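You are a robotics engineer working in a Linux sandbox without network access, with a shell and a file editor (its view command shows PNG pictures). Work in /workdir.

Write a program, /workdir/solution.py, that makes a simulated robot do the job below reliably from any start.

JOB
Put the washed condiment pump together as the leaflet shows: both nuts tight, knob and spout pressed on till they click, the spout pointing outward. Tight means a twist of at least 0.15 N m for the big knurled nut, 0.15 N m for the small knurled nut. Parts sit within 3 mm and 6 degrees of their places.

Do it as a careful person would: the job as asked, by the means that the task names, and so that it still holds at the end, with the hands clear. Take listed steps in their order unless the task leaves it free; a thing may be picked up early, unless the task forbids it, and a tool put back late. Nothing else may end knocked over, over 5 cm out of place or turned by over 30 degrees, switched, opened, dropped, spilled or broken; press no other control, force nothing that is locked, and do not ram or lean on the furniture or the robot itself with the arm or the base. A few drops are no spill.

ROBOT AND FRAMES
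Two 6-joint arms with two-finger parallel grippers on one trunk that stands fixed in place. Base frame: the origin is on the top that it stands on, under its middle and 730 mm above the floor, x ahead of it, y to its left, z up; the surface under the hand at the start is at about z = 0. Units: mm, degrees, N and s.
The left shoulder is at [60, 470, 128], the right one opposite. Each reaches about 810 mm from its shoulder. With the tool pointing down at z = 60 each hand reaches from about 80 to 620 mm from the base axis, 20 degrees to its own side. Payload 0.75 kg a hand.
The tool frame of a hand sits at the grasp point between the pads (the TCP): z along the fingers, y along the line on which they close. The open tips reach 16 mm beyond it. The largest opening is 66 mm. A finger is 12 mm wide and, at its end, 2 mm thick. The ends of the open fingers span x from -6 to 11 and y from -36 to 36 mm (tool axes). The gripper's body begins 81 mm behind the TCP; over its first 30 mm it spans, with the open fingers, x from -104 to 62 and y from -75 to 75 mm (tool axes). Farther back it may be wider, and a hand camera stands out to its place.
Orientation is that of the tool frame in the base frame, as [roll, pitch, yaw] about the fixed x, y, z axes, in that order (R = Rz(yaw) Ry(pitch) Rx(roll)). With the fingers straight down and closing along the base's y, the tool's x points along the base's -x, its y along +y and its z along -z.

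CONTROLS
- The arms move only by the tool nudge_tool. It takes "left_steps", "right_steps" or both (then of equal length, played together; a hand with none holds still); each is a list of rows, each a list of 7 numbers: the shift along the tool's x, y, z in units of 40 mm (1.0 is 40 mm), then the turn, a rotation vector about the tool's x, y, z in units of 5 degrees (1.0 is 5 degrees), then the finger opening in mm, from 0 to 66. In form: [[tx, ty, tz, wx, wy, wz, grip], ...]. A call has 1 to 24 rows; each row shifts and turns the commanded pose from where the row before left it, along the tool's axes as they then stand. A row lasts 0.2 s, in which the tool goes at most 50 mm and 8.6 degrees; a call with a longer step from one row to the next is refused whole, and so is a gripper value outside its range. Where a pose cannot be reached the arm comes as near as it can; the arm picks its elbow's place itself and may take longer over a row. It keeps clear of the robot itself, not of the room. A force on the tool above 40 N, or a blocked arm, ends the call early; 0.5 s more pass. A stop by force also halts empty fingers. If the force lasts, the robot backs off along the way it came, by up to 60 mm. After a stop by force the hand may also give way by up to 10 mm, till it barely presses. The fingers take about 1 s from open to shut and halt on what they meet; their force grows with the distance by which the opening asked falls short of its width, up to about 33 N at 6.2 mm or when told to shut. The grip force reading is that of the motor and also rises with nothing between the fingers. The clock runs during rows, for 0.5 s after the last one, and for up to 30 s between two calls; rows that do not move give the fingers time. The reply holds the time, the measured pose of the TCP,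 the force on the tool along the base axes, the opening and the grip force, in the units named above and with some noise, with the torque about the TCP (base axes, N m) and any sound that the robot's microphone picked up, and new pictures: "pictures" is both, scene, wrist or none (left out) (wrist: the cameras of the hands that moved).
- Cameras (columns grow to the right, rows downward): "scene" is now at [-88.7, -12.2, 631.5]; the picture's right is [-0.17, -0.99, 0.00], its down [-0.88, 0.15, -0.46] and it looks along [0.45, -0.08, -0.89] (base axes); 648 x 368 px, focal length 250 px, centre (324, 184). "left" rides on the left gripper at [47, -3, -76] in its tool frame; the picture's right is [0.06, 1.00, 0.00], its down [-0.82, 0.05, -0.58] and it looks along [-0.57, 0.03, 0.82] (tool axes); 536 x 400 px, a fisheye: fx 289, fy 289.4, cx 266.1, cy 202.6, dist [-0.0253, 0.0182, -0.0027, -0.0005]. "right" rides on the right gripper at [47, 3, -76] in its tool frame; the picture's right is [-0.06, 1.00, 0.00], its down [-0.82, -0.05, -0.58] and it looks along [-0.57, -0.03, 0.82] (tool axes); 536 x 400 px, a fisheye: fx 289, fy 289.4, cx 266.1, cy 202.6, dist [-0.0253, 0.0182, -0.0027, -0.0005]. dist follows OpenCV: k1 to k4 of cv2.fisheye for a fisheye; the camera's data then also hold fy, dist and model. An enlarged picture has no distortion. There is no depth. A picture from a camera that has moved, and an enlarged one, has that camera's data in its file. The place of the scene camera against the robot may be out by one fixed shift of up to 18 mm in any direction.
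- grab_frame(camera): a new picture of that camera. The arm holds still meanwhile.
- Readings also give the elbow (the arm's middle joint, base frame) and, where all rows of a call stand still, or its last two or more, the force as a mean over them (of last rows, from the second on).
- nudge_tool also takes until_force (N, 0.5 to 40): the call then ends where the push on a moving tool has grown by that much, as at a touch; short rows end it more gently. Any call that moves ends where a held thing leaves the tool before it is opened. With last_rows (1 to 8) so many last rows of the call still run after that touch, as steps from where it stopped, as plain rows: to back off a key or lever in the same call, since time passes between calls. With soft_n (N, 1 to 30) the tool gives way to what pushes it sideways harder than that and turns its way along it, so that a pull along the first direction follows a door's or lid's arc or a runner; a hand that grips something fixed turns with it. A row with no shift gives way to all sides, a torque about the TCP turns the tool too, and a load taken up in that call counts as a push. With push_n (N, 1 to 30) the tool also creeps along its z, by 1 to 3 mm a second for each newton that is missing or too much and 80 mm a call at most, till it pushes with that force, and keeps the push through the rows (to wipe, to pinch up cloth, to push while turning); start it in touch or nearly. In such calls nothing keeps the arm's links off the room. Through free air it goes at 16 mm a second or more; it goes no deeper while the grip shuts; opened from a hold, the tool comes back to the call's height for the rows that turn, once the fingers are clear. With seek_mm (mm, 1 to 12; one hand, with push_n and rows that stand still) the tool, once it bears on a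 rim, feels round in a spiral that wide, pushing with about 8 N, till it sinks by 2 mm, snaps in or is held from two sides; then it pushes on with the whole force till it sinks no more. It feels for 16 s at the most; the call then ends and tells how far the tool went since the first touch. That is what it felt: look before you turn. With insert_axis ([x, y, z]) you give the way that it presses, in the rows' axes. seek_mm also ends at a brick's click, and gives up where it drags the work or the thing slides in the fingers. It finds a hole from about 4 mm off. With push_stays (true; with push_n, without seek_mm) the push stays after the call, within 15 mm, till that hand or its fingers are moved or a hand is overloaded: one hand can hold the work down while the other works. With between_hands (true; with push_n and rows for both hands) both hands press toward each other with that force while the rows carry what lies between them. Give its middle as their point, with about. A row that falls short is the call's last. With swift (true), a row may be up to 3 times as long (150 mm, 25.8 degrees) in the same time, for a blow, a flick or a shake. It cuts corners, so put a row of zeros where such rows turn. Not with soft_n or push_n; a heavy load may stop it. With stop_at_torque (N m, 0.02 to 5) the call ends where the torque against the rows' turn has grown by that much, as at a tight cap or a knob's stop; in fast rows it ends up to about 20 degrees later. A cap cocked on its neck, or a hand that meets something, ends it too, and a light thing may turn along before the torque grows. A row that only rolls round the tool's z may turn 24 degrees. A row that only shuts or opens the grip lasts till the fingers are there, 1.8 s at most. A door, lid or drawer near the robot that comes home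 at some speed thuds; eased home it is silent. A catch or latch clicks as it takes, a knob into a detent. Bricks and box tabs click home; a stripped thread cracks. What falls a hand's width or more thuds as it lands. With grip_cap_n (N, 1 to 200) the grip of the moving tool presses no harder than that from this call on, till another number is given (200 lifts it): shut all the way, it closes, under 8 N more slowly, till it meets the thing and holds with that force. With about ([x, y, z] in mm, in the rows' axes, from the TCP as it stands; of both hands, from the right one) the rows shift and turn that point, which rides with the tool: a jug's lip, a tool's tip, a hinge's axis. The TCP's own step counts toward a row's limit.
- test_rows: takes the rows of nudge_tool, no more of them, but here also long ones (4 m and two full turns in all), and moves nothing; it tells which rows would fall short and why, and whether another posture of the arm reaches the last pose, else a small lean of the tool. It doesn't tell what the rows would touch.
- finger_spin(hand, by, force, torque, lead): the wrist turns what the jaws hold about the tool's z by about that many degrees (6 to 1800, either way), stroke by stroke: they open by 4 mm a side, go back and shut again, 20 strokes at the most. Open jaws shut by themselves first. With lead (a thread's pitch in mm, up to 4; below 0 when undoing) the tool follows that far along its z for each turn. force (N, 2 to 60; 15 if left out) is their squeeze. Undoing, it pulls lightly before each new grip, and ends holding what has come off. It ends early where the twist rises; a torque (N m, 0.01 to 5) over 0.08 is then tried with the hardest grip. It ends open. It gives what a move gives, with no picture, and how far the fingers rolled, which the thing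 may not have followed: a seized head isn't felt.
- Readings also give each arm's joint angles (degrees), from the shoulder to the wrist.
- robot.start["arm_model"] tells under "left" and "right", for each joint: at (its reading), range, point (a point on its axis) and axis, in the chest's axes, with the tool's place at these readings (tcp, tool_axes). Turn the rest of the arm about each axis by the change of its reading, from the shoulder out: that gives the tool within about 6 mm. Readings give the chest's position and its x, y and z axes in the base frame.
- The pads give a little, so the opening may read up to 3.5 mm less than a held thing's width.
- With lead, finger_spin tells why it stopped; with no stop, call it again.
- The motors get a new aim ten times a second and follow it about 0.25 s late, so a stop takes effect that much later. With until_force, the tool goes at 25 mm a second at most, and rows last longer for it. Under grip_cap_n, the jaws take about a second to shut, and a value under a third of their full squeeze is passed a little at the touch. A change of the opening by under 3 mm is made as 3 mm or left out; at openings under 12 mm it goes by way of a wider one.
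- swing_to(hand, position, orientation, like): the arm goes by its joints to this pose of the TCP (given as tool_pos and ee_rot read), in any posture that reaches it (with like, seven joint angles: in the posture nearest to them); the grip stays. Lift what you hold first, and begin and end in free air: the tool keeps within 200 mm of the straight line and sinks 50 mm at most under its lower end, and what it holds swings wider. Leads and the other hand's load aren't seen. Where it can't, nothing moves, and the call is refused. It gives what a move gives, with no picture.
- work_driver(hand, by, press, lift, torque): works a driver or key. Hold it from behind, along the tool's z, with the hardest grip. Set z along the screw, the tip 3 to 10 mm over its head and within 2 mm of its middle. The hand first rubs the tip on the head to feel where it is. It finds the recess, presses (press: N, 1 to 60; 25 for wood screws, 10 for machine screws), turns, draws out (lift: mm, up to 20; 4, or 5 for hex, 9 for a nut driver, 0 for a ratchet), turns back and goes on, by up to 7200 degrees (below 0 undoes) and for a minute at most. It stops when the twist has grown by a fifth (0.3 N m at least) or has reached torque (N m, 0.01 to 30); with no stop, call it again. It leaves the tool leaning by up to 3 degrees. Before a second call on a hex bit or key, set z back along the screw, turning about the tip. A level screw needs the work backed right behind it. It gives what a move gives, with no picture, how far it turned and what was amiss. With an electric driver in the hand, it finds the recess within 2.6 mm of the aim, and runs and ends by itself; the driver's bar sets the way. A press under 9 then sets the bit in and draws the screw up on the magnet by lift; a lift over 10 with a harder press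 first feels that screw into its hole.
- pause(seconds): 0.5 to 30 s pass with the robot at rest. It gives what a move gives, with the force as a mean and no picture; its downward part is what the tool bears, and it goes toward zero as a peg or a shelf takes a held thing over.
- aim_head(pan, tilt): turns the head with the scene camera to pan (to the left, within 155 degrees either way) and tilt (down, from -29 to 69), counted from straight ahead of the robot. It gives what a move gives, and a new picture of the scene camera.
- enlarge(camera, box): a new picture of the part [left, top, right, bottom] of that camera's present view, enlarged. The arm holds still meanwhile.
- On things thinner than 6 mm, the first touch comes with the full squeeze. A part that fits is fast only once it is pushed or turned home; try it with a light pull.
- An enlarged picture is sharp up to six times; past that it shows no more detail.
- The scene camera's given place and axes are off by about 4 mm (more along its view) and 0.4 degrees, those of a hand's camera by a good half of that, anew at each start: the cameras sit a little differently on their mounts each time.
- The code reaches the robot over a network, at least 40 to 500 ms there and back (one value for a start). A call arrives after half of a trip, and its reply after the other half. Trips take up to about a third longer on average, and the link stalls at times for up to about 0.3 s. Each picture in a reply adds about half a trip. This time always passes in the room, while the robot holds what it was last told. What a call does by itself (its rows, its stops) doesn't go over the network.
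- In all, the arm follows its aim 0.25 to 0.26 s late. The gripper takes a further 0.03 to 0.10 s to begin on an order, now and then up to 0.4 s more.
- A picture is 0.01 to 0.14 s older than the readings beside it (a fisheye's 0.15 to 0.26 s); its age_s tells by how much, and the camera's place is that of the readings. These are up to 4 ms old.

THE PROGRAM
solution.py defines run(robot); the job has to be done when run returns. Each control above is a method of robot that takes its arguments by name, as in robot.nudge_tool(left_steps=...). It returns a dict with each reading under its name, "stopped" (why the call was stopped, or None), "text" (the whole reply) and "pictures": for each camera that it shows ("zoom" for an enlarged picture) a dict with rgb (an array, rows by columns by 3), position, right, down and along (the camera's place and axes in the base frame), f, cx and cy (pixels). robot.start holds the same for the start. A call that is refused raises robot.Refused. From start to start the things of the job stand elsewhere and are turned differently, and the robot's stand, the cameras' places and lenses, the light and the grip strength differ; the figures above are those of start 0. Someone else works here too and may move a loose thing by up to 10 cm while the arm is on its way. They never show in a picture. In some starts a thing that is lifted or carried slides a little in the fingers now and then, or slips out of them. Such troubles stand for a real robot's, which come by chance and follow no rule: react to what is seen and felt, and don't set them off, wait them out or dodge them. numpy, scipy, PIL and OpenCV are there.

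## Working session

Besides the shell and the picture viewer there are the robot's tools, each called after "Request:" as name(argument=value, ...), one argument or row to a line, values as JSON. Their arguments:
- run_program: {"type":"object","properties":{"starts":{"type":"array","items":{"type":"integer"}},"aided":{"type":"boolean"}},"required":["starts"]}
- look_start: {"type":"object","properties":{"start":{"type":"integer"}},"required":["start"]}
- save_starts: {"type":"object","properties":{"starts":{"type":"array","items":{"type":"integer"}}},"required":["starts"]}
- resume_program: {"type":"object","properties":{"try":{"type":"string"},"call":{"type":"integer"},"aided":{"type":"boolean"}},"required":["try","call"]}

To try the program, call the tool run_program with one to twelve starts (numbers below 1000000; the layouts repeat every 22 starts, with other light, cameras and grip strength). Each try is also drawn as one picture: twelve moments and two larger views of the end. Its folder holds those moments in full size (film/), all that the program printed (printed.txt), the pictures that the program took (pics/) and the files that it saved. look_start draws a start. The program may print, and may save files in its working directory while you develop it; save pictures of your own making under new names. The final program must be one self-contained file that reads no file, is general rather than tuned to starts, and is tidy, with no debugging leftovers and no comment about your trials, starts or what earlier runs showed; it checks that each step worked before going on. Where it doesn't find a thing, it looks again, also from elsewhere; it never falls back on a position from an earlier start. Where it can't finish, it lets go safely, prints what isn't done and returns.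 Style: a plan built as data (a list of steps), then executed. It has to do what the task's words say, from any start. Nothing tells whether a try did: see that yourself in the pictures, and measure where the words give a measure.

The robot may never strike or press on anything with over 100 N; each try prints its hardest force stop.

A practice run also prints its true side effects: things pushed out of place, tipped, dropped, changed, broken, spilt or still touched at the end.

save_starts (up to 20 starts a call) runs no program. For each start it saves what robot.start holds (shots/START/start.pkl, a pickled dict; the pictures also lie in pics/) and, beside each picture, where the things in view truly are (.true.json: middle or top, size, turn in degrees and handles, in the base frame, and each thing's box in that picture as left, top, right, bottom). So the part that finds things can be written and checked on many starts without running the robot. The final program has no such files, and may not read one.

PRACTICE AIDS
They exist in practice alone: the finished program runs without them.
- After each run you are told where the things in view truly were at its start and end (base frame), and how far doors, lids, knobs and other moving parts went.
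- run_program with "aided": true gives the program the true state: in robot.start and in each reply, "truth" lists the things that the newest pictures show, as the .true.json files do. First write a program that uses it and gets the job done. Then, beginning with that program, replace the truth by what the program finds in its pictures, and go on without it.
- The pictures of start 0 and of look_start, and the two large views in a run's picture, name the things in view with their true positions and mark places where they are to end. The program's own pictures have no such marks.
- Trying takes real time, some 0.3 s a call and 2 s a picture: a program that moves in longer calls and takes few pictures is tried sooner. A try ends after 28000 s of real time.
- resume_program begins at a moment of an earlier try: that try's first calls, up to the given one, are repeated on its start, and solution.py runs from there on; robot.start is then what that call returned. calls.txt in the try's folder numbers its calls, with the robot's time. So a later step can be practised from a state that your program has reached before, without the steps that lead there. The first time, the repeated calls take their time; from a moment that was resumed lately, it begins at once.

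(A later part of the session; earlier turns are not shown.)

```bash
cd /workdir; cat src/45_parts.py src/50_arm.py src/60_bench.py
```

```text
# ---------------------------------------------------------------------------
# The pump's parts and what stands round them. A part's origin is the middle of
# its foot as it sits in the pump; the spout and the riser point along x.
# ---------------------------------------------------------------------------

BARREL, RISER = vec(-33, 0, 0), vec(37, 0, 0)


def fillet(radius, height, size, top):
    """The profile of a rounded rim."""
    angles = np.radians((90, 60, 30, 0) if top else (0, 30, 60, 90))
    return [(radius - size + size * np.sin(a), height + (-size if top else size) * (1 - np.cos(a))) for a in angles]


def spout_shapes():
    path = [(13.5, 0, 28.3), (47, 0, 32.6), (52, 0, 30), (63.6, 0, 15.2)]
    cap = Lathe([(14.5, 0), *fillet(14.5, 36, 2.5, True)], rings=[(11.3, 0, -1)])
    return [cap] + [pipe(a, b, 5.4, rims=(False, b is path[-1])) for a, b in zip(path, path[1:])]


def rests(*ways):
    """Rotations in which a thing may lie: each way is (spin, pitch, yaws)."""
    return [turn(Z * yaw) @ turn(Y * pitch) @ turn(Z * spin) for spin, pitch, yaws in ways for yaw in yaws]


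def every(degrees, span=360):
    return range(0, span, degrees)


STANDING, INVERTED = (0, 0, [0]), (0, 180, [0])
Kind = namedtuple("Kind", "thing tone rests leaning steady")


def kind(name, shapes, tone, ways, leaning=(), steady=(STANDING,)):
    """ways: how the thing may lie on the flat; leaning: how on a board's edge; steady: how it may be set down."""
    return name, Kind(Thing(name, shapes), tone, rests(*ways), rests(*leaning), rests(*steady))


COLLAR = [drum(12, 0, 15, rings=[(6.3, 15, 1), (6.3, 0, -1)])], "yellow", [STANDING, (0, 90, every(30, 180))], \
    [(0, 26, every(45))]
LEAFLET = [Slab(np.array(oblong(300, 420)) - (150, 0), -3, 0)], "white", [(0, 119.5, range(-42, 43, 3))]
KINDS = dict([
    kind("body", [Slab(oblong(134.4, 74.5, 18), 0, 17.8),
                  drum(20.9, 17.8, 85, place=frame(BARREL)),
                  drum(18, 85, 107, rings=[(15.3, 107, 1)], place=frame(BARREL)),
                  drum(13.9, 17.8, 85, place=frame(RISER)),
                  drum(11, 85, 128, rings=[(7.6, 128, 1)], place=frame(RISER))], None, [(0, 0, every(10))]),
    kind("cover plate", [Slab(oblong(148, 58), 0, 8, holes=[(BARREL[0], 0, 18.9), (RISER[0], 0, 11.8)])],
         "black", [(0, 0, every(6))], steady=[(0, 0, every(45))]),
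    kind("inlet ball", [Ball(9.5)], "white", [STANDING]),
    kind("outlet ball", [Ball(7)], "red", [STANDING]),
    kind("first collar", *COLLAR),
    kind("second collar", *COLLAR),
    kind("knob", [Lathe(fillet(18.8, 12.2, 2.7, False) + fillet(18.8, 26, 2.7, True)),
                  drum(10.8, 0, 12.2, rings=[(6.1, 0, -1)], rims=(True, False))], "black",
         [STANDING, INVERTED, (0, 90, every(20)), (0, 58, every(30))], [(0, 22, every(60))],
         [STANDING, (0, 90, every(45))]),
    kind("big nut", [drum(23.5, 0, 21, rings=[(6.3, 21, 1), (18.4, 0, -1)])], None,
         [STANDING, INVERTED, (0, 90, every(30))], [(0, 13, every(60))]),
    kind("small nut", [drum(16.5, 0, 14, rings=[(11.4, 14, 1), (11.4, 0, -1)])], None,
         [STANDING, (0, 90, every(30, 180))], [(0, 18, every(60))]),
    kind("plunger", [Lathe([(14, 0), (14.9, 1), (14.9, 16.3)], rings=[(14.9, 6, 0), (14.9, 9.6, 0)]),
                     Lathe([(5.9, 16.3), (5.9, 96.5), (4.9, 97.5)])], "white",
         [STANDING, (0, 96.3, every(10))], steady=[STANDING, (0, 96.3, every(45))]),
    kind("spout", spout_shapes(), None,
         [(0, 0, every(20)), (0, 178, every(12)), (82, 90, every(12)), (-82, 90, every(12))],
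         steady=[(82, 90, every(45)), (-82, 90, every(45)), (0, 178, every(45))]),
    kind("spring", [Coil(12.85, 1.1, np.interp(np.arange(199) / 22, (0.75, 8.25), (1.15, 56.85)), 22)], None,
         [(0, 0, every(45)), (0, 90, every(12)), (180, 90, every(12, 180))], steady=[STANDING, (0, 90, every(45))]),
    kind("peg board", [Slab(oblong(169, 219), 0, 8),
                       drum(10.3, 8, 32.5, place=frame((-40, 75.3, 0))),
                       drum(9.3, 8, 25, place=frame((-45, 0.3, 0))),
                       drum(20.1, 8, 19.7, rings=[(15.9, 19.7, 1)], place=frame((40, 5.4, 0))),
                       drum(11, 8, 10.5, rings=[(7, 10.5, 1)], place=frame((-45, -70, 0))),
                       drum(8.8, 8, 10, rings=[(5, 10, 1)], place=frame((40, -70, 0)))], "blue", [(0, 0, every(3))]),
    kind("drying board", [Slab(oblong(189, 229), 0, 8)]
         + [Slab(np.array(oblong(8, 68)) + (x, 74), 8, 20) for x in (-60, 60)], "blue", [(0, 0, every(3))]),
    kind("first leaflet", *LEAFLET),
    kind("second leaflet", *LEAFLET),
])
BOARDS, LEAFLETS = ("peg board", "drying board"), ("first leaflet", "second leaflet")
PARTS = [name for name in KINDS if name not in BOARDS + LEAFLETS]

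POLE = Thing("trunk", [pipe((0, 0, 30), (-150, 0, 560), 30)])
FOOT = Thing("trunk foot", [drum(50.3, 0, 32.6, rims=(False, True))], frame((1.8, 0.3, 0)))
ARM_PLATE = Thing("arm plate", [Slab([111.3 * heading(22.5 + 45 * k)[:2] for k in range(8)], 0, 6)])
ARM_TURRET = Thing("arm turret", [drum(72, 6, 80), block((-300, -85), (-70, 70), (0, 60))])
STAND = [FOOT] + [ARM_PLATE.at(frame((60, y, 0))) for y in (470, -470)]
UPRIGHTS = [POLE] + [ARM_TURRET.at(plate.T) for plate in STAND[1:]]


# ---------------------------------------------------------------------------
# An arm: where its tool truly is, and how to get it where it should be.
# ---------------------------------------------------------------------------

FRICTION = vec(0.14, 0.72, 0.45, 0.17, 0.22, 0.1)
JERK = vec(0.6, 0.15, 0.55, 0.2, 0.25, 0.1)
TIP = 16.5
PAD = vec(2, 0, 0)
WIDEST = 66.0
HAND = [block((-18, 18), (-75, 75), (-100, -76)), block((-110, -60), (-28, 28), (-135, -98)),
        block((38, 62), (-14, 14), (-94, -68)), block((-62, 45), (-22, 22), (-130, -84)),
        block((-35, 35), (-32, 32), (-210, -130))]


def finger(side, opening):
    sections = ((TIP, (-4, 8.5), (0, 2.5)), (-35, (-20, 22), (2, 24)), (-52, (-25, 27), (4, 27)),
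                (-78, (-20, 20), (7, 27)))
    return Hull([(x, side * (opening / 2 + u), z) for z, xs, us in sections for x in xs for u in us])


@functools.lru_cache(maxsize=None)
def jaws(opening):
    return Thing("fingers", [finger(1, opening), finger(-1, opening)])


class Link:
    """The robot's controls, and its latest readings."""

    def __init__(self, robot):
        self.robot, self.now = robot, robot.start

    def __call__(self, control, **arguments):
        reply = getattr(self.robot, control)(**arguments)
        self.now = {**self.now, **reply}
        return reply


class Arm:
    """errors holds the offsets of the joints, of the arm's base and of the camera's mount, as the
    camera has shown them so far. lag is how far the joints' aims lie from where they come to rest."""

    def __init__(self, link, side):
        self.link, self.side = link, side
        start = link.robot.start
        self.chain = Chain(start["arm_model"][side], start["chest position"])
        self.aim = self.read_pose
        self.lag = vec(0, -0.5, -0.5, 0, 0.1, 0)
        self.grip = min(WIDEST, self.width)
        self.lens = View(start["pictures"][side])
        self.mount = inverse(self.read_pose) @ self.lens.told
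        self.errors = np.zeros(18)
        self.doubt = spread(1.5, 1.5, 1.5, 3, 3, 3, 5, 5, 5, 0.3, 0.3, 0.3, 2.5, 2.5, 2.5, 0.3, 0.3, 0.3)
        self.held = None

    def reading(self, name):
        return np.array(self.link.now[f"{self.side}_{name}"], float)

    @property
    def width(self):
        return float(self.reading("width"))

    @property
    def read_pose(self):
        return frame(self.reading("tool_pos"), Rotation.from_euler("xyz", self.reading("ee_rot"), True).as_matrix())

    @property
    def q(self):
        """The joint angles, made finer by the tool's reading."""
        q = self.reading("joint angles")[JOINTS] * self.chain.signs
        weight = vec(1, 1, 1, 1.4, 1.4, 1.4) * 0.7
        J = self.chain.jacobian(q) * weight[:, None]
        return q + np.linalg.solve(J.T @ J + np.eye(6), J.T @ (difference(self.read_pose, self.chain.pose(q)) * weight))

    def pose_at(self, q, errors=None):
        errors = self.errors if errors is None else errors
        return motion(errors[6:12], self.chain.shoulder) @ self.chain.pose(q + errors[:6])

    def camera_at(self, q, errors=None):
        errors = self.errors if errors is None else errors
        return self.pose_at(q, errors) @ self.mount @ motion(errors[12:], 0 * Z)

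    @property
    def tool(self):
        return self.pose_at(self.q)

    @property
    def fingers(self):
        return jaws(round(self.width)).at(self.tool)

    @property
    def load(self):
        """The held thing, in the base frame."""
        return self.held.moved(self.tool)

    def postures(self, T):
        """The joint angles that bring the tool to poses; NaN where the arm is not at ease."""
        q = self.chain.postures(inverse(motion(self.errors[6:12], self.chain.shoulder)) @ T) - self.errors[:6]
        q[..., 5] = wrap(q[..., 5])
        easy = (self.chain.room(q) > 3) & (q[..., 2] > 30) & (np.abs(q[..., 3]) < 135) & (q[..., 4] > 12)
        return np.where(easy[..., None], q, np.nan)

    def line(self, q, T, mm=10.0):
        """Joint angles along the straight way from posture q to a pose, or None."""
        begin = self.pose_at(q)
        way = difference(T, begin)
        count = int(max(norm(way[:3]) / mm, norm(way[3:]) / 5)) + 1
        path = self.postures(np.array([between(begin, T, (k + 1) / count) for k in range(count)]))
        return list(path) if (np.abs(np.diff([q, *path], axis=0)) < 25).all() else None

    def sweep(self, a, b, mm=30.0):
        """Joint angles along the way from one posture to another."""
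        poses = [self.chain.pose(q) for q in np.linspace(a, b, 9)]
        steps = np.array([difference(*pair) for pair in zip(poses, poses[1:])])
        count = int(8 * max(norm(steps[:, :3], axis=1).max() / mm, norm(steps[:, 3:], axis=1).max() / 6)) + 1
        return list(np.linspace(a, b, count + 1)[1:])

    def send(self, rows, **options):
        for first in range(0, len(rows), 24):
            reply = self.link("nudge_tool", **{f"{self.side}_steps": rows[first:first + 24]}, **options)
            if reply["stopped"]:
                self.aim = self.read_pose
                break
        return reply

    def play(self, aims, **options):
        """Sends the tool's aim through the poses. The robot rounds the rows, so the aim is rounded too."""
        rows = []
        for aim in aims:
            way = difference(aim, self.aim)
            for left in range(int(max(norm(way[:3]) / 48, norm(way[3:]) / 8.3)) + 1, 0, -1):
                step = inverse(self.aim) @ between(self.aim, aim, 1 / left)
                shift, twist = np.round(step[:3, 3], 1), np.round(rotvec_of(step[:3, :3]), 2)
                self.aim = self.aim @ frame(shift, turn(twist))
                rows.append([*(shift / 40).tolist(), *(twist / 5).tolist(), self.grip])
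        return self.send(rows, **options)

    def follow(self, path, learn=0.4, ease=True, **options):
        """Drives the joints along a path, each aimed ahead by its friction, then takes the strain off."""
        begin = self.q
        ahead = FRICTION * np.clip(np.diff([begin, *path], axis=0) / 0.03, -1, 1)
        aims = [begin + ahead[0], *(path + ahead)] + [path[-1] + ahead[-1], path[-1]] * ease
        reply = self.play([self.chain.pose(q + self.lag) for q in aims], **options)
        if not reply["stopped"]:
            moved = np.ptp([begin, *path], axis=0) > 0.02
            self.lag = self.lag + learn * np.where(moved, 1, 0.5) * np.clip(path[-1] - self.q, -1, 1)
        return reply

    def swing(self, T):
        angles = Rotation.from_matrix(T[:3, :3]).as_euler("xyz", True)
        self.link("swing_to", hand=self.side, position=T[:3, 3].tolist(), orientation=angles.tolist())
        self.aim = T

    def rest(self):
        self.play([self.chain.pose(self.q + self.lag)])

    def glide(self, T, mm=10.0, **options):
        path = self.line(self.q, T, mm)
        if path is None:
            raise Setback("the arm does not reach there")
        return self.follow(path, **options)

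    def trace(self, poses, rows, **options):
        """Goes through poses that lie close together, in so many rows from each to the next."""
        stages = [self.q, *self.postures(np.array(poses))]
        if np.isnan(stages).any():
            raise Setback("the arm does not reach there")
        path = [q for a, b in zip(stages, stages[1:]) for q in np.linspace(a, b, rows + 1)[1:]]
        return self.follow(path, learn=0, **options)

    def inch(self, T, point=PAD, swivel=0.1, learn=0.4):
        """A small move by as few joints as will do, since each sticks and slips. What counts is a
        point in the tool's frame; swivel is the mm that a degree's turn about the vertical is worth."""
        q, tool = self.q, self.tool
        weight = vec(1, 1, 0.6, 0.3, 0.3, swivel)
        wanted = np.r_[apply(T, point) - apply(tool, point), difference(T, tool)[3:]] * weight
        J = self.chain.jacobian(q + self.errors[:6])
        J[:3] += np.radians(np.cross(J[3:].T, tool[:3, :3] @ point)).T
        J *= weight[:, None]
        options = []
        for used in itertools.product((0, 1), repeat=6):
            step = np.linalg.solve((J * used).T @ (J * used) + 0.005 * np.eye(6), (J * used).T @ wanted)
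            options.append((norm(wanted - J @ step) ** 2 + norm(JERK * used) ** 2, step))
        step = min(options, key=lambda option: option[0])[1]
        return self.follow(list(np.linspace(q, q + step, int(norm(wanted[:3]) / 1.5) + 2)[1:]), learn)

    def settle(self, T, point=PAD, mm=0.6, swivel=0.1, tries=4):
        for _ in range(tries):
            miss = np.r_[apply(T, point) - apply(self.tool, point), difference(T, self.tool)[5]]
            if norm(miss * (1, 1, 0.3, swivel)) < mm:
                break
            self.inch(T, point, swivel)

    def set_grip(self, opening, **options):
        self.grip = float(np.clip(opening, 0, WIDEST))
        return self.play([self.aim], **options)

    def roll(self, degrees, step=23.0, **options):
        """Turns the hand about its own axis alone. Tells whether it was stopped."""
        count = int(abs(degrees) / step) + 1
        twist = round(degrees / count, 2)
        self.aim = self.aim @ frame(R=turn(Z * twist * count))
        return bool(self.send([[0, 0, 0, 0, 0, twist / 5, self.grip]] * count, **options)["stopped"])

    def view(self, around=None):
        """A picture from the hand's camera: whole, or enlarged round some points."""
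        camera = self.camera_at(self.q)
        if around is None:
            return View(self.link("grab_frame", camera=self.side)["pictures"][self.side], camera)
        self.lens.T, size = camera, self.lens.size
        pixels = np.clip(self.lens.project(around), 0, size)
        half = np.clip(np.ptp(pixels, axis=0).max() / 2 + 15, 80, 150)
        middle = np.clip((pixels.min(0) + pixels.max(0)) / 2, half, size - half)
        box = [int(edge) for edge in (*(middle - half), *(middle + half))]
        return View(self.link("enlarge", camera=self.side, box=box)["pictures"]["zoom"], camera)

    def calibrate(self, view, things, hiders, rolls=(0,)):
        """Corrects the arm's errors, and the view's pose, by things whose places are known."""
        q = self.q
        camera = self.camera_at(q)
        H = np.transpose([difference(self.camera_at(q, self.errors + 0.01 * e), camera) * 100 for e in np.eye(18)])
        lever = np.eye(6)
        lever[:3, 3:] = np.radians(np.cross(np.eye(3), view.eye - view.on_level(view.centre, 0)[0])).T
        doubt = H @ self.doubt @ H.T + spread(0.3, 0.3, 0.3, 0.08, 0.08, 0.08) \
            + lever @ spread(0.5, 0.5, 0.4, 0.15, 0.15, 0.2) @ lever.T
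        found = sight(things, view, view.eye, doubt, hiders, rolls)
        if found.share < 0.55 or found.count < 60:
            return found
        shown = difference(inverse(found.move) @ camera, camera)
        gain = self.doubt @ H.T
        self.errors = self.errors + gain @ np.linalg.solve(doubt, shown)
        self.doubt = self.doubt - gain @ found.information @ np.linalg.solve(np.eye(6) + doubt @ found.information, gain.T)
        view.T = self.camera_at(q) @ inverse(camera) @ view.T
        return found


# ---------------------------------------------------------------------------
# What is on the bench, and how much room it leaves to a hand.
# ---------------------------------------------------------------------------

BOARD_TOP, RAIL_TOP = 8.0, 20.0


class Bench:
    """things: all that has been found, by name. fitted: the parts that are in the pump.
    clutter: points that stand for whatever else is on the table."""

    def __init__(self):
        self.things = {}
        self.fitted = ["body"]
        self.clutter = np.zeros((0, 3))

    @property
    def pump(self):
        return [self.things[name] for name in self.fitted if name in self.things]

    def others(self, *names):
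        return [thing for name, thing in self.things.items() if name not in names]

    def move_pump(self, move):
        for thing in self.pump:
            self.things[thing.name] = thing.moved(move)

    def floor(self, points, margin=0.0, rails=False):
        """The height of the table or of a board under points."""
        height = np.zeros(points.shape[:-1])
        for board in (self.things[name] for name in BOARDS if name in self.things):
            for slab in board.shapes if rails else board.shapes[:1]:
                if isinstance(slab, Slab):
                    height[slab.covers(apply(inverse(board.T), points), margin)] = slab.high
        return height

    def collides(self, thing):
        """Whether a thing would reach well into another."""
        rivals = self.others(*BOARDS) if thing.name in PARTS else self.others()
        pairs = [pair for other in rivals for pair in itertools.permutations((thing, other))]
        return any(a.contains(b.beads()).mean() > 0.08 for a, b in pairs)

    def beads(self, *but):
        """Points on all that rises above the floor."""
        clouds = [self.clutter, POLE.beads(), FOOT.beads()]
        for thing in self.others(*but):
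            cloud = thing.beads()
            clouds.append(cloud[cloud[:, 2] > BOARD_TOP + 1] if thing.name in BOARDS else cloud)
        return np.concatenate(clouds)


def distance_to(hull, points):
    return (points @ hull.normals.T - hull.offsets).max(1).min(initial=100.0)


def hand_room(T, opening, beads):
    """How far the points lie from the fingers and from the rest of the hand, beyond what each needs."""
    points = apply(inverse(T), beads)
    points = points[(np.abs(points - (-20, 0, -95)) < (130, 115, 150)).all(1)]
    points[:, 1] = np.abs(points[:, 1])
    behind = points[points[:, 2] < -40]
    return min(distance_to(jaws(opening).shapes[0], points) - 2, *(distance_to(part, behind) - 7 for part in HAND))


def floor_room(T, opening, bench):
    """The same for the floor, and for many poses at once."""
    rooms = []
    for shapes, need in ((jaws(opening).shapes, 1.5), (HAND, 7)):
        corners = np.concatenate([shape.corners for shape in shapes])
        points = corners @ np.swapaxes(T[..., :3, :3], -1, -2) + T[..., None, :3, 3]
        rooms.append((points[..., 2] - bench.floor(points, 1.5)).min(-1) - need)
    return np.minimum(*rooms)


def forearm_room(arm, q, tree):
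    elbow, wrist = arm.chain.skeleton(q + arm.errors[:6])[0][[2, 4]]
    return tree.query(np.linspace(elbow, wrist, 10))[0].min() - 45
```

```bash
cd /workdir; cat src/65_grasps.py src/70_search.py
```

```text
# ---------------------------------------------------------------------------
# Choosing grasps and routes.
# ---------------------------------------------------------------------------

Grip = namedtuple("Grip", "width heights spins tilts lean")
Grip.__doc__ = """How a part is held: across this width, at one of these heights on its axis (the first
is best), turned by one of the spins round that axis and tilted about the jaws' line, best by lean."""
ROUND, WIDE = tuple(range(0, 360, 15)), tuple(range(-60, 61, 10))
GRIPS = {
    "inlet ball": Grip(19, (10.5, 12), ROUND, WIDE, 10),
    "outlet ball": Grip(14, (9, 10), ROUND, WIDE, 10),
    "spring": Grip(28, (48, 42, 53), ROUND, WIDE, 15),
    "plunger": Grip(11.8, (72, 82, 62), ROUND, WIDE, 15),
    "cover plate": Grip(58, (4,), (0, 180), WIDE, 0),
    "big nut": Grip(47, (11, 14), ROUND, WIDE, 15),
    "small nut": Grip(33, (9.5, 11.5), ROUND, WIDE, 15),
    "spout": Grip(29, (20, 14, 26, 9), ROUND + (82, 98, 262, 278), tuple(range(-180, 180, 10)), 15),
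    "first collar": Grip(24, (10, 12), ROUND, WIDE, 15),
    "second collar": Grip(24, (10, 12), ROUND, WIDE, 15),
    "knob": Grip(37.6, (19, 22), ROUND, tuple(range(-180, 180, 10)), 15),
}
UNSYMMETRIC = ("cover plate", "spout")
REVERSIBLE = ("spring", "small nut", "first collar", "second collar", "cover plate")
BITE = 6.0
BACK_OFF = 55.0
RELAY = 5.5
Choice = namedtuple("Choice", "cost arm thing grasp opening goal")
NO_CHOICE = Choice(np.inf, None, None, None, None, None)


def jaw_opening(name, gap):
    return int(min(GRIPS[name].width + 2 * gap, WIDEST))


@functools.lru_cache(maxsize=None)
def grasps(name):
    """The tool's poses in the part's frame, by height, tilt and spin, and what each costs."""
    grip, cloud = GRIPS[name], KINDS[name].thing.cloud
    jutting = cloud[np.hypot(*cloud[:, :2].T) > grip.width / 2 + 2] if name in ("spout", "plunger") else cloud[:0]
    poses = np.zeros((len(grip.heights), len(grip.tilts), len(grip.spins), 4, 4))
    costs = np.zeros(poses.shape[:3])
    for i, j, k in np.ndindex(costs.shape):
        R = turn(Z * grip.spins[k]) @ turn(Y * -grip.tilts[j]) @ DOWN
        T = poses[i, j, k] = frame(grip.heights[i] * Z - R @ (PAD + (TIP - BITE) * Z), R)
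        room = min(hand_room(T, jaw_opening(name, gap), jutting) for gap in (0, 4, 8))
        costs[i, j, k] = 0.7 * i + (min(abs(grip.tilts[j] - grip.lean), 70) / 25) ** 2 + cramp(room + 1)
    return poses, costs


def cramp(room):
    """The cost of having so few mm to spare."""
    return np.where(room < 0, np.inf, np.clip(1 - room / 6, 0, 1) ** 2 * 3)


def strain(q):
    """The cost of postures: a stretched elbow, a straight wrist and a rolled forearm serve badly."""
    cost = (np.maximum(75 - q[..., 2], 0) / 15) ** 2 + (np.maximum(40 - q[..., 4], 0) / 12) ** 2 \
        + (q[..., 3] / 70) ** 2 + (np.maximum(np.abs(q[..., 5]) - 130, 0) / 30) ** 2
    return np.nan_to_num(cost, nan=np.inf, posinf=np.inf)


def backed(T, mm):
    return T @ frame(-mm * Z)


def rate(arm, thing, bench, gap, rise=25.0, beads=None):
    """What each grasp of a thing costs where it is. Without beads, only the floor is heeded."""
    poses, costs = grasps(thing.name)
    poses, opening = thing.T @ poses, jaw_opening(thing.name, gap)
    lifted = frame(rise * Z) @ poses
    q = arm.postures(poses)
    costs = costs + np.maximum(strain(q), 0.5 * strain(arm.postures(lifted)))
    costs[~np.isfinite(strain(arm.postures(backed(poses, 30))))] = np.inf
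    viable = np.isfinite(costs)
    costs[viable] += cramp(2 * floor_room(poses[viable], opening, bench))
    if beads is not None:
        tree = cKDTree(beads)
        near = beads[norm(beads - thing.middle, axis=1) < 330]
        for index in zip(*np.nonzero(np.isfinite(costs))):
            costs[index] += cramp(min(hand_room(poses[index], opening, near), hand_room(lifted[index], opening, near),
                                      forearm_room(arm, q[index], tree)))
    return costs


def best_pair(name, here, there):
    """The cheapest grasp that serves in two places: its cost, its index, and its spin's index there."""
    spins = np.broadcast_to(np.arange(here.shape[2]), here.shape)
    if name not in UNSYMMETRIC:
        there, spins = there.min(2, keepdims=True), np.broadcast_to(there.argmin(2)[..., None], here.shape)
    total = here + there - np.nan_to_num(grasps(name)[1], posinf=0)
    index = np.unravel_index(np.argmin(total), total.shape)
    return total[index], index, spins[index]


def ends(thing):
    """The thing, and the same turned over where that makes no difference."""
    flip = about(thing.centre, turn(X * 180))
    return [thing] + [thing.at(thing.T @ flip)] * (thing.name in REVERSIBLE)


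class Planner:
    def __init__(self, arms, bench):
        self.arms, self.bench = arms, bench

    def picks(self, arm, thing):
        """Ways to take a thing up: (thing, opening, costs of its grasps)."""
        beads, found = self.bench.beads(thing.name), []
        for end in ends(thing):
            way = np.nan_to_num(np.abs(arm.postures(end.T @ grasps(thing.name)[0]) - arm.q)[..., 3:].sum(-1))
            for gap, extra in ((8, 0), (4, 1.5)):
                costs = rate(arm, end, self.bench, gap, beads=beads) + extra + np.minimum(way / 30, 1.5)
                found.append((end, jaw_opening(thing.name, gap), costs))
        return [pick for pick in found if np.isfinite(pick[2]).any()]

    @staticmethod
    def choose(arm, picks, goal, there, extra=0.0):
        choices = [NO_CHOICE]
        for thing, opening, here in picks:
            cost, index, spin = best_pair(thing.name, here, there)
            poses = grasps(thing.name)[0]
            spun = goal.T @ poses[(*index[:2], spin)] @ inverse(poses[index])
            choices.append(Choice(cost + extra, arm, thing, poses[index], opening, spun))
        return min(choices, key=lambda choice: choice.cost)

    def free_spots(self, name):
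        """Places on the table with room all round, that both arms reach."""
        spots = np.array(list(itertools.product(range(120, 330, 30), range(-330, 100, 30), [0])), float)
        beads = np.concatenate([self.bench.beads(name)] + [self.bench.things[board].beads() for board in BOARDS
                                                           if board in self.bench.things])
        room = cKDTree(beads[beads[:, 2] < 140, :2]).query(spots[:, :2])[0]
        reach = norm((spots - self.arms[0].chain.shoulder)[:, :2], axis=1)
        merit = np.minimum(room, 110) - 0.25 * np.abs(reach - 430)
        spots, merit, chosen = spots[room > 60], merit[room > 60], []
        for spot in spots[np.argsort(-merit)]:
            if all(norm(spot - other) > 70 for other in chosen):
                chosen.append(spot)
        return chosen[:4]

    def relay(self, name, picks, at_seat, beads):
        """The best way to set a part down elsewhere, from where it can go on to its seat."""
        thing, main = self.bench.things[name], self.arms[0]
        rests = [resting(thing, R, spot) for spot in self.free_spots(name) for R in KINDS[name].steady]
        tables = [rate(main, rest, self.bench, 6) + RELAY + angle_between(rest.axis, Z) / 60 for rest in rests]
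        onward = [best_pair(name, table, at_seat)[0] for table in tables]
        by_way = np.min([table + cost for table, cost in zip(tables, onward)], axis=0)
        onward = [min(cost, best_pair(name, table, by_way)[0]) for table, cost in zip(tables, onward)]

        def transfer(arm, rest, cost, beads=None):
            if beads is not None and np.isfinite(cost):
                cost = max(cost, min(best_pair(name, rate(main, rest, self.bench, 6, beads=beads), there)[0] + RELAY
                                     for there in (at_seat, by_way)))
            return self.choose(arm, picks[arm], rest, rate(arm, rest, self.bench, 6, beads=beads), cost)

        ways = [(arm, *pair) for arm in picks for pair in zip(rests, onward) if picks[arm] and np.isfinite(pair[1])]
        ways.sort(key=lambda way: transfer(*way).cost)
        return min([transfer(*way, beads) for way in ways[:6]], key=lambda choice: choice.cost, default=NO_CHOICE)

    def plan(self, name, seat, rise):
        """How to take a part up so as to bring it to its seat, or first to a better place on the table.
        Returns the choice and whether its goal is the seat."""
        main, thing, beads = self.arms[0], self.bench.things[name], self.bench.beads(name)
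        at_seat = rate(main, thing.at(seat), self.bench, 4, rise, beads)
        picks = {main: self.picks(main, thing)}
        choice = direct = self.choose(main, picks[main], thing.at(seat), at_seat)
        if direct.cost > 2 * RELAY:
            picks.update({arm: self.picks(arm, thing) for arm in self.arms[1:]})
            choice = min(direct, self.relay(name, picks, at_seat, beads), key=lambda choice: choice.cost)
        if choice.cost == np.inf:
            raise Setback(f"there is no room to take hold of the {name}")
        return choice, choice is direct

    def route(self, arm, goal, *but):
        """Joint angles along a way to a posture that keeps the hand and its load clear of everything."""
        beads = self.bench.beads(*but)
        tree = cKDTree(beads)

        def room(q):
            T = arm.pose_at(q)
            rooms = [hand_room(T, round(arm.grip if arm.held is None else arm.width), beads),
                     floor_room(T, round(WIDEST), self.bench), forearm_room(arm, q, tree)]
            if arm.held is not None:
                load = arm.held.moved(T).beads()
                rooms += [tree.query(load)[0].min() - 4, (load[:, 2] - self.bench.floor(load)).min()]
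            return min(rooms)

        begin, ways = arm.q, []
        needs = [(arm.pose_at(q)[:3, 3], room(q)) for q in (begin, goal)]
        for rise, fold in sorted(itertools.product((0, 5, 10, 16, 24, 34), (0, 12, 25)), key=sum):
            offset = vec(0, -rise - fold, fold, 0, 0, 0)
            corners = [begin, begin + offset, goal + offset, goal] if rise + fold else [begin, goal]
            if arm.chain.room(np.array(corners)).min() < 1:
                continue
            fine = [q for a, b in zip(corners, corners[1:]) for q in arm.sweep(a, b, 12.0)]
            slack = min(room(q) - min(25, *(spare - 1 + 0.2 * norm(arm.pose_at(q)[:3, 3] - end) for end, spare in needs))
                        for q in fine)
            ways.append((slack, [q for a, b in zip(corners, corners[1:]) for q in arm.sweep(a, b)]))
            if slack >= 0:
                break
        slack, path = max(ways, key=lambda way: way[0], default=(-np.inf, None))
        if slack < -10:
            raise Setback("there is no clear way for the arm")
        return path


def resting(thing, R, spot):
    """The thing in this rotation, lying on the level of a spot with its middle over it."""
    middle = R @ thing.centre
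    return thing.at(frame(spot - (*middle[:2], (thing.cloud @ R.T)[:, 2].min()), R))


# ---------------------------------------------------------------------------
# Finding things whose places are not known.
# ---------------------------------------------------------------------------

WORK_AREA = Slab(np.array(oblong(700, 960)) + (350, -150), -1, 0)
SQUAT = ("knob", "big nut", "small nut", "first collar", "second collar")
Candidate = namedtuple("Candidate", "evidence score thing")


def oddity(thing):
    """What is held against a squat part that does not stand on its foot."""
    return min(angle_between(thing.axis, Z) / 300, 0.15) * (thing.name in SQUAT)


def widened(mask, pixels):
    return cv2.distanceTransform((~mask).astype(np.uint8), cv2.DIST_L2, 5) <= pixels


def paint(view, things, grow=0):
    """The mask of the things in a view."""
    mask = np.zeros(view.image.shape[:2], np.uint8)
    for thing in things:
        for shape in thing.shapes:
            points = apply(thing.T, shape.beads())
            pixels = view.project(points[(points - view.eye) @ view.T[:3, 2] > 5])
            if len(pixels) > 2:
                cv2.fillConvexPoly(mask, cv2.convexHull(np.round(pixels).astype(np.int32)), 1)
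    return widened(mask > 0, grow) if grow else mask > 0


def tones(view, table):
    """Masks of the colours, which are judged against that of the table."""
    logs = np.log(np.maximum(view.image, 0) + 6)
    red, green, blue = np.moveaxis(logs - np.median(logs[table], axis=0), 2, 0)
    warm, cool, light = red - green, blue - green, (red + green + blue) / 3
    return {"red": (warm > 0.4) & (light > -1.1),
            "yellow": (cool < -0.35) & (warm < 0.15) & (light > -0.9),
            "blue": (warm < -0.38) & (cool > 0.3),
            "white": (cool > 0.1) & (warm > -0.33) & (light > -0.05),
            "black": (light < -0.5) & (cool > 0.03) & (warm > -0.4),
            "table": (warm > -0.08) & (warm < 0.3) & (cool < 0.1) & (cool > -0.45) & (light > -1.3) & (light < 0.3)}


class Search:
    """Looks through one view. It tries each kind of thing, in each way that it may lie, at the places
    where the view shows its colour, or edges that nothing known accounts for."""

    def __init__(self, view, bench, hiders):
        self.view, self.bench, self.hiders = view, bench, list(hiders)
        width, height = view.size.astype(int)
        pixels = np.dstack(np.meshgrid(np.arange(0, width, 2), np.arange(0, height, 2)))
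        ground = view.on_level(pixels.reshape(-1, 2), 0).reshape(*pixels.shape[:2], 3)
        area = WORK_AREA.covers(ground)
        self.area = cv2.resize(area.astype(np.uint8), (width, height)) > 0
        self.scale = view.scale(np.median(ground[area], axis=0))
        self.area &= ~paint(view, hiders, self.px(4))
        self.tones = tones(view, self.area)
        view.field(1.5)
        self.edges = view.fields[0]

    def px(self, mm):
        return max(1, round(mm * self.scale))

    def explain(self):
        """Takes the edges of all known things out of the view's edge field."""
        known = self.bench.others()
        taken = np.zeros(self.area.shape, np.uint8)
        for pixel in np.round(self.view.outline(known, self.hiders, 2.0)[1]).astype(int):
            cv2.circle(taken, pixel.tolist(), self.px(1.6), 1, -1)
        self.view.fields = {0: self.edges * (1 - taken[..., None])}
        plain = paint(self.view, self.bench.others(*BOARDS), self.px(2)) | self.tones["table"] | self.tones["blue"]
        self.odd = self.area & ~plain
        self.enclosed = self.odd & ~widened(~widened(plain & self.area, self.px(60)), self.px(60))

    def peaks(self, image, mm, least):
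        """Where a picture, blurred by so much, is highest all round."""
        shrink = max(1, self.px(mm) // 3)
        image = cv2.resize(image.astype(np.float32), None, None, 1 / shrink, 1 / shrink, cv2.INTER_AREA)
        image = cv2.GaussianBlur(image, (0, 0), self.px(mm) / shrink, borderType=cv2.BORDER_CONSTANT)
        rows, columns = np.nonzero((image > least) & (image == ndimage.maximum_filter(image, 7)))
        spots = []
        for spot in np.c_[columns, rows][np.argsort(-image[rows, columns])] * shrink + shrink // 2:
            if all(norm(spot - other) > self.px(2.5 * mm) for other in spots):
                spots.append(spot)
        return spots

    def spots(self, name):
        radius, tone = KINDS[name].thing.radius, KINDS[name].tone
        if name not in PARTS:
            return self.peaks(self.tones[tone], 0.25 * radius, 0.5)
        odd = self.enclosed
        spots = self.peaks(odd & self.tones[tone] if tone else odd, max(3, radius / 5), 0.3 if radius > 70 else 0.12)
        ring = circle(1, 0.2)[0][:, :2] * self.px(radius + 15)
        return [spot for spot in spots if self.view.sample(spot + ring, odd.astype(np.float32)).mean() < 0.6]

    def grounded(self, thing):
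        """The thing moved along its line of sight till it rests on the table, a board or a rail."""
        ray = unit(thing.middle - self.view.eye)
        for height in (0, BOARD_TOP, RAIL_TOP):
            thing = thing.at(shifted(thing.T, ray * (height - thing.beads()[:, 2].min()) / ray[2]))
            beads = thing.beads()
            if (beads[:, 2] > self.bench.floor(beads, -1.5, rails=True) - 3.5).all():
                break
        return thing

    def guesses(self, name, spot):
        """The best few ways to lay a thing's outline near a spot in the picture, roughly."""
        view, kind, guesses = self.view, KINDS[name], []
        ring = view.on_level(spot, 10) + circle(25, 10)[0] * 25
        for R in kind.rests + kind.leaning * bool(np.ptp(self.bench.floor(ring))):
            thing = resting(kind.thing, R, 0 * Z)
            thing = thing.at(shifted(thing.T, view.on_level(spot, thing.middle[2])[0] * (1, 1, 0)))
            scale = view.scale(thing.middle)
            _, pixels, normals = view.outline([thing], (), np.clip(thing.radius / 10, 3, 12) * scale)
            if len(pixels) >= 8:
                reach = 6 + thing.radius * (0.9 if name == "plunger" else 0.5)
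                scores, shifts = view.slide(pixels, normals, reach * scale, max(1.5, round(2 * self.scale)))
                best = np.unravel_index(np.argmax(scores), scores.shape)
                way = view.on_level(spot + shifts[best], thing.middle[2])[0] - thing.middle
                guesses.append((scores[best] - oddity(thing), thing.at(shifted(thing.T, way))))
        return sorted(guesses, key=lambda guess: -guess[0])[:3]

    def refined(self, thing):
        hiders = self.hiders + self.bench.others(*BOARDS)
        tilt = 0.05 if thing.name not in PARTS[2:] or abs(thing.axis[2]) > 0.9999 else 5
        for reaches in ((5, 4, 3), (2, 1.5)):
            thing = self.grounded(thing) if thing.name in PARTS else thing
            doubt = spread(3, 3, 0.05, tilt, tilt, 5)
            thing = thing.moved(fit([thing], self.view, thing.middle, doubt, None, hiders, reaches).move)
        return self.grounded(thing) if thing.name in PARTS else thing

    def weigh(self, thing):
        """How well a thing shows where it is put: its score, and that summed along its outline."""
        view, tone = self.view, KINDS[thing.name].tone
        hiders = self.hiders + self.bench.others(*BOARDS)
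        _, pixels, normals = view.outline([thing], hiders, 3.0)
        if len(pixels) < 10 or not WORK_AREA.covers(thing.T[:3, 3], 300 * (thing.name in LEAFLETS)) or self.bench.collides(thing):
            return Candidate(0, 0, thing)
        score = (view.sample(pixels, view.field(1.5)) * doubled(normals)).sum(1).mean()
        inside = paint(view, [thing]) & ~paint(view, hiders)
        if tone and inside.any():
            score *= min(1, 0.3 + 1.5 * self.tones[tone][inside].mean())
        score -= oddity(thing)
        return Candidate((score - 0.25) * len(pixels), score, thing)

    def find(self, names, sure=0.4):
        """Puts those of the things that show on the bench, the plainest first."""
        self.explain()
        trials, drawn = [], {}
        for name in (name for name in names if name not in self.bench.things):
            shapes = id(KINDS[name].thing.shapes)
            if shapes not in drawn:
                guesses = sorted((guess for spot in self.spots(name) for guess in self.guesses(name, spot)),
                                 key=lambda guess: -guess[0])
                drawn[shapes] = [self.refined(thing) for score, thing in guesses[:15] if score > 0.2]
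            trials += [KINDS[name].thing.at(thing.T) for thing in drawn[shapes]]
        while trials:
            candidates = [candidate for candidate in map(self.weigh, trials) if candidate.score > sure]
            if not candidates:
                break
            best = max(candidates, key=lambda candidate: candidate.evidence)
            self.bench.things[best.thing.name] = best.thing
            self.explain()
            trials = [candidate.thing for candidate in candidates if candidate.thing.name != best.thing.name]
        self.view.fields = {0: self.edges}


def locate_camera(view):
    """Sets the scene camera's pose right by the robot's own stand."""
    trials = []
    for rise in (-12, -4, 4, 12):
        view.T = shifted(view.told, rise * Z)
        view.T = inverse(sight(STAND, view, view.eye, spread(10, 10, 6, 0.3, 0.3, 0.3), UPRIGHTS).move) @ view.T
        trials.append((view.agreement(STAND, UPRIGHTS), view.T))
    view.T = max(trials, key=lambda trial: trial[0])[1]
```

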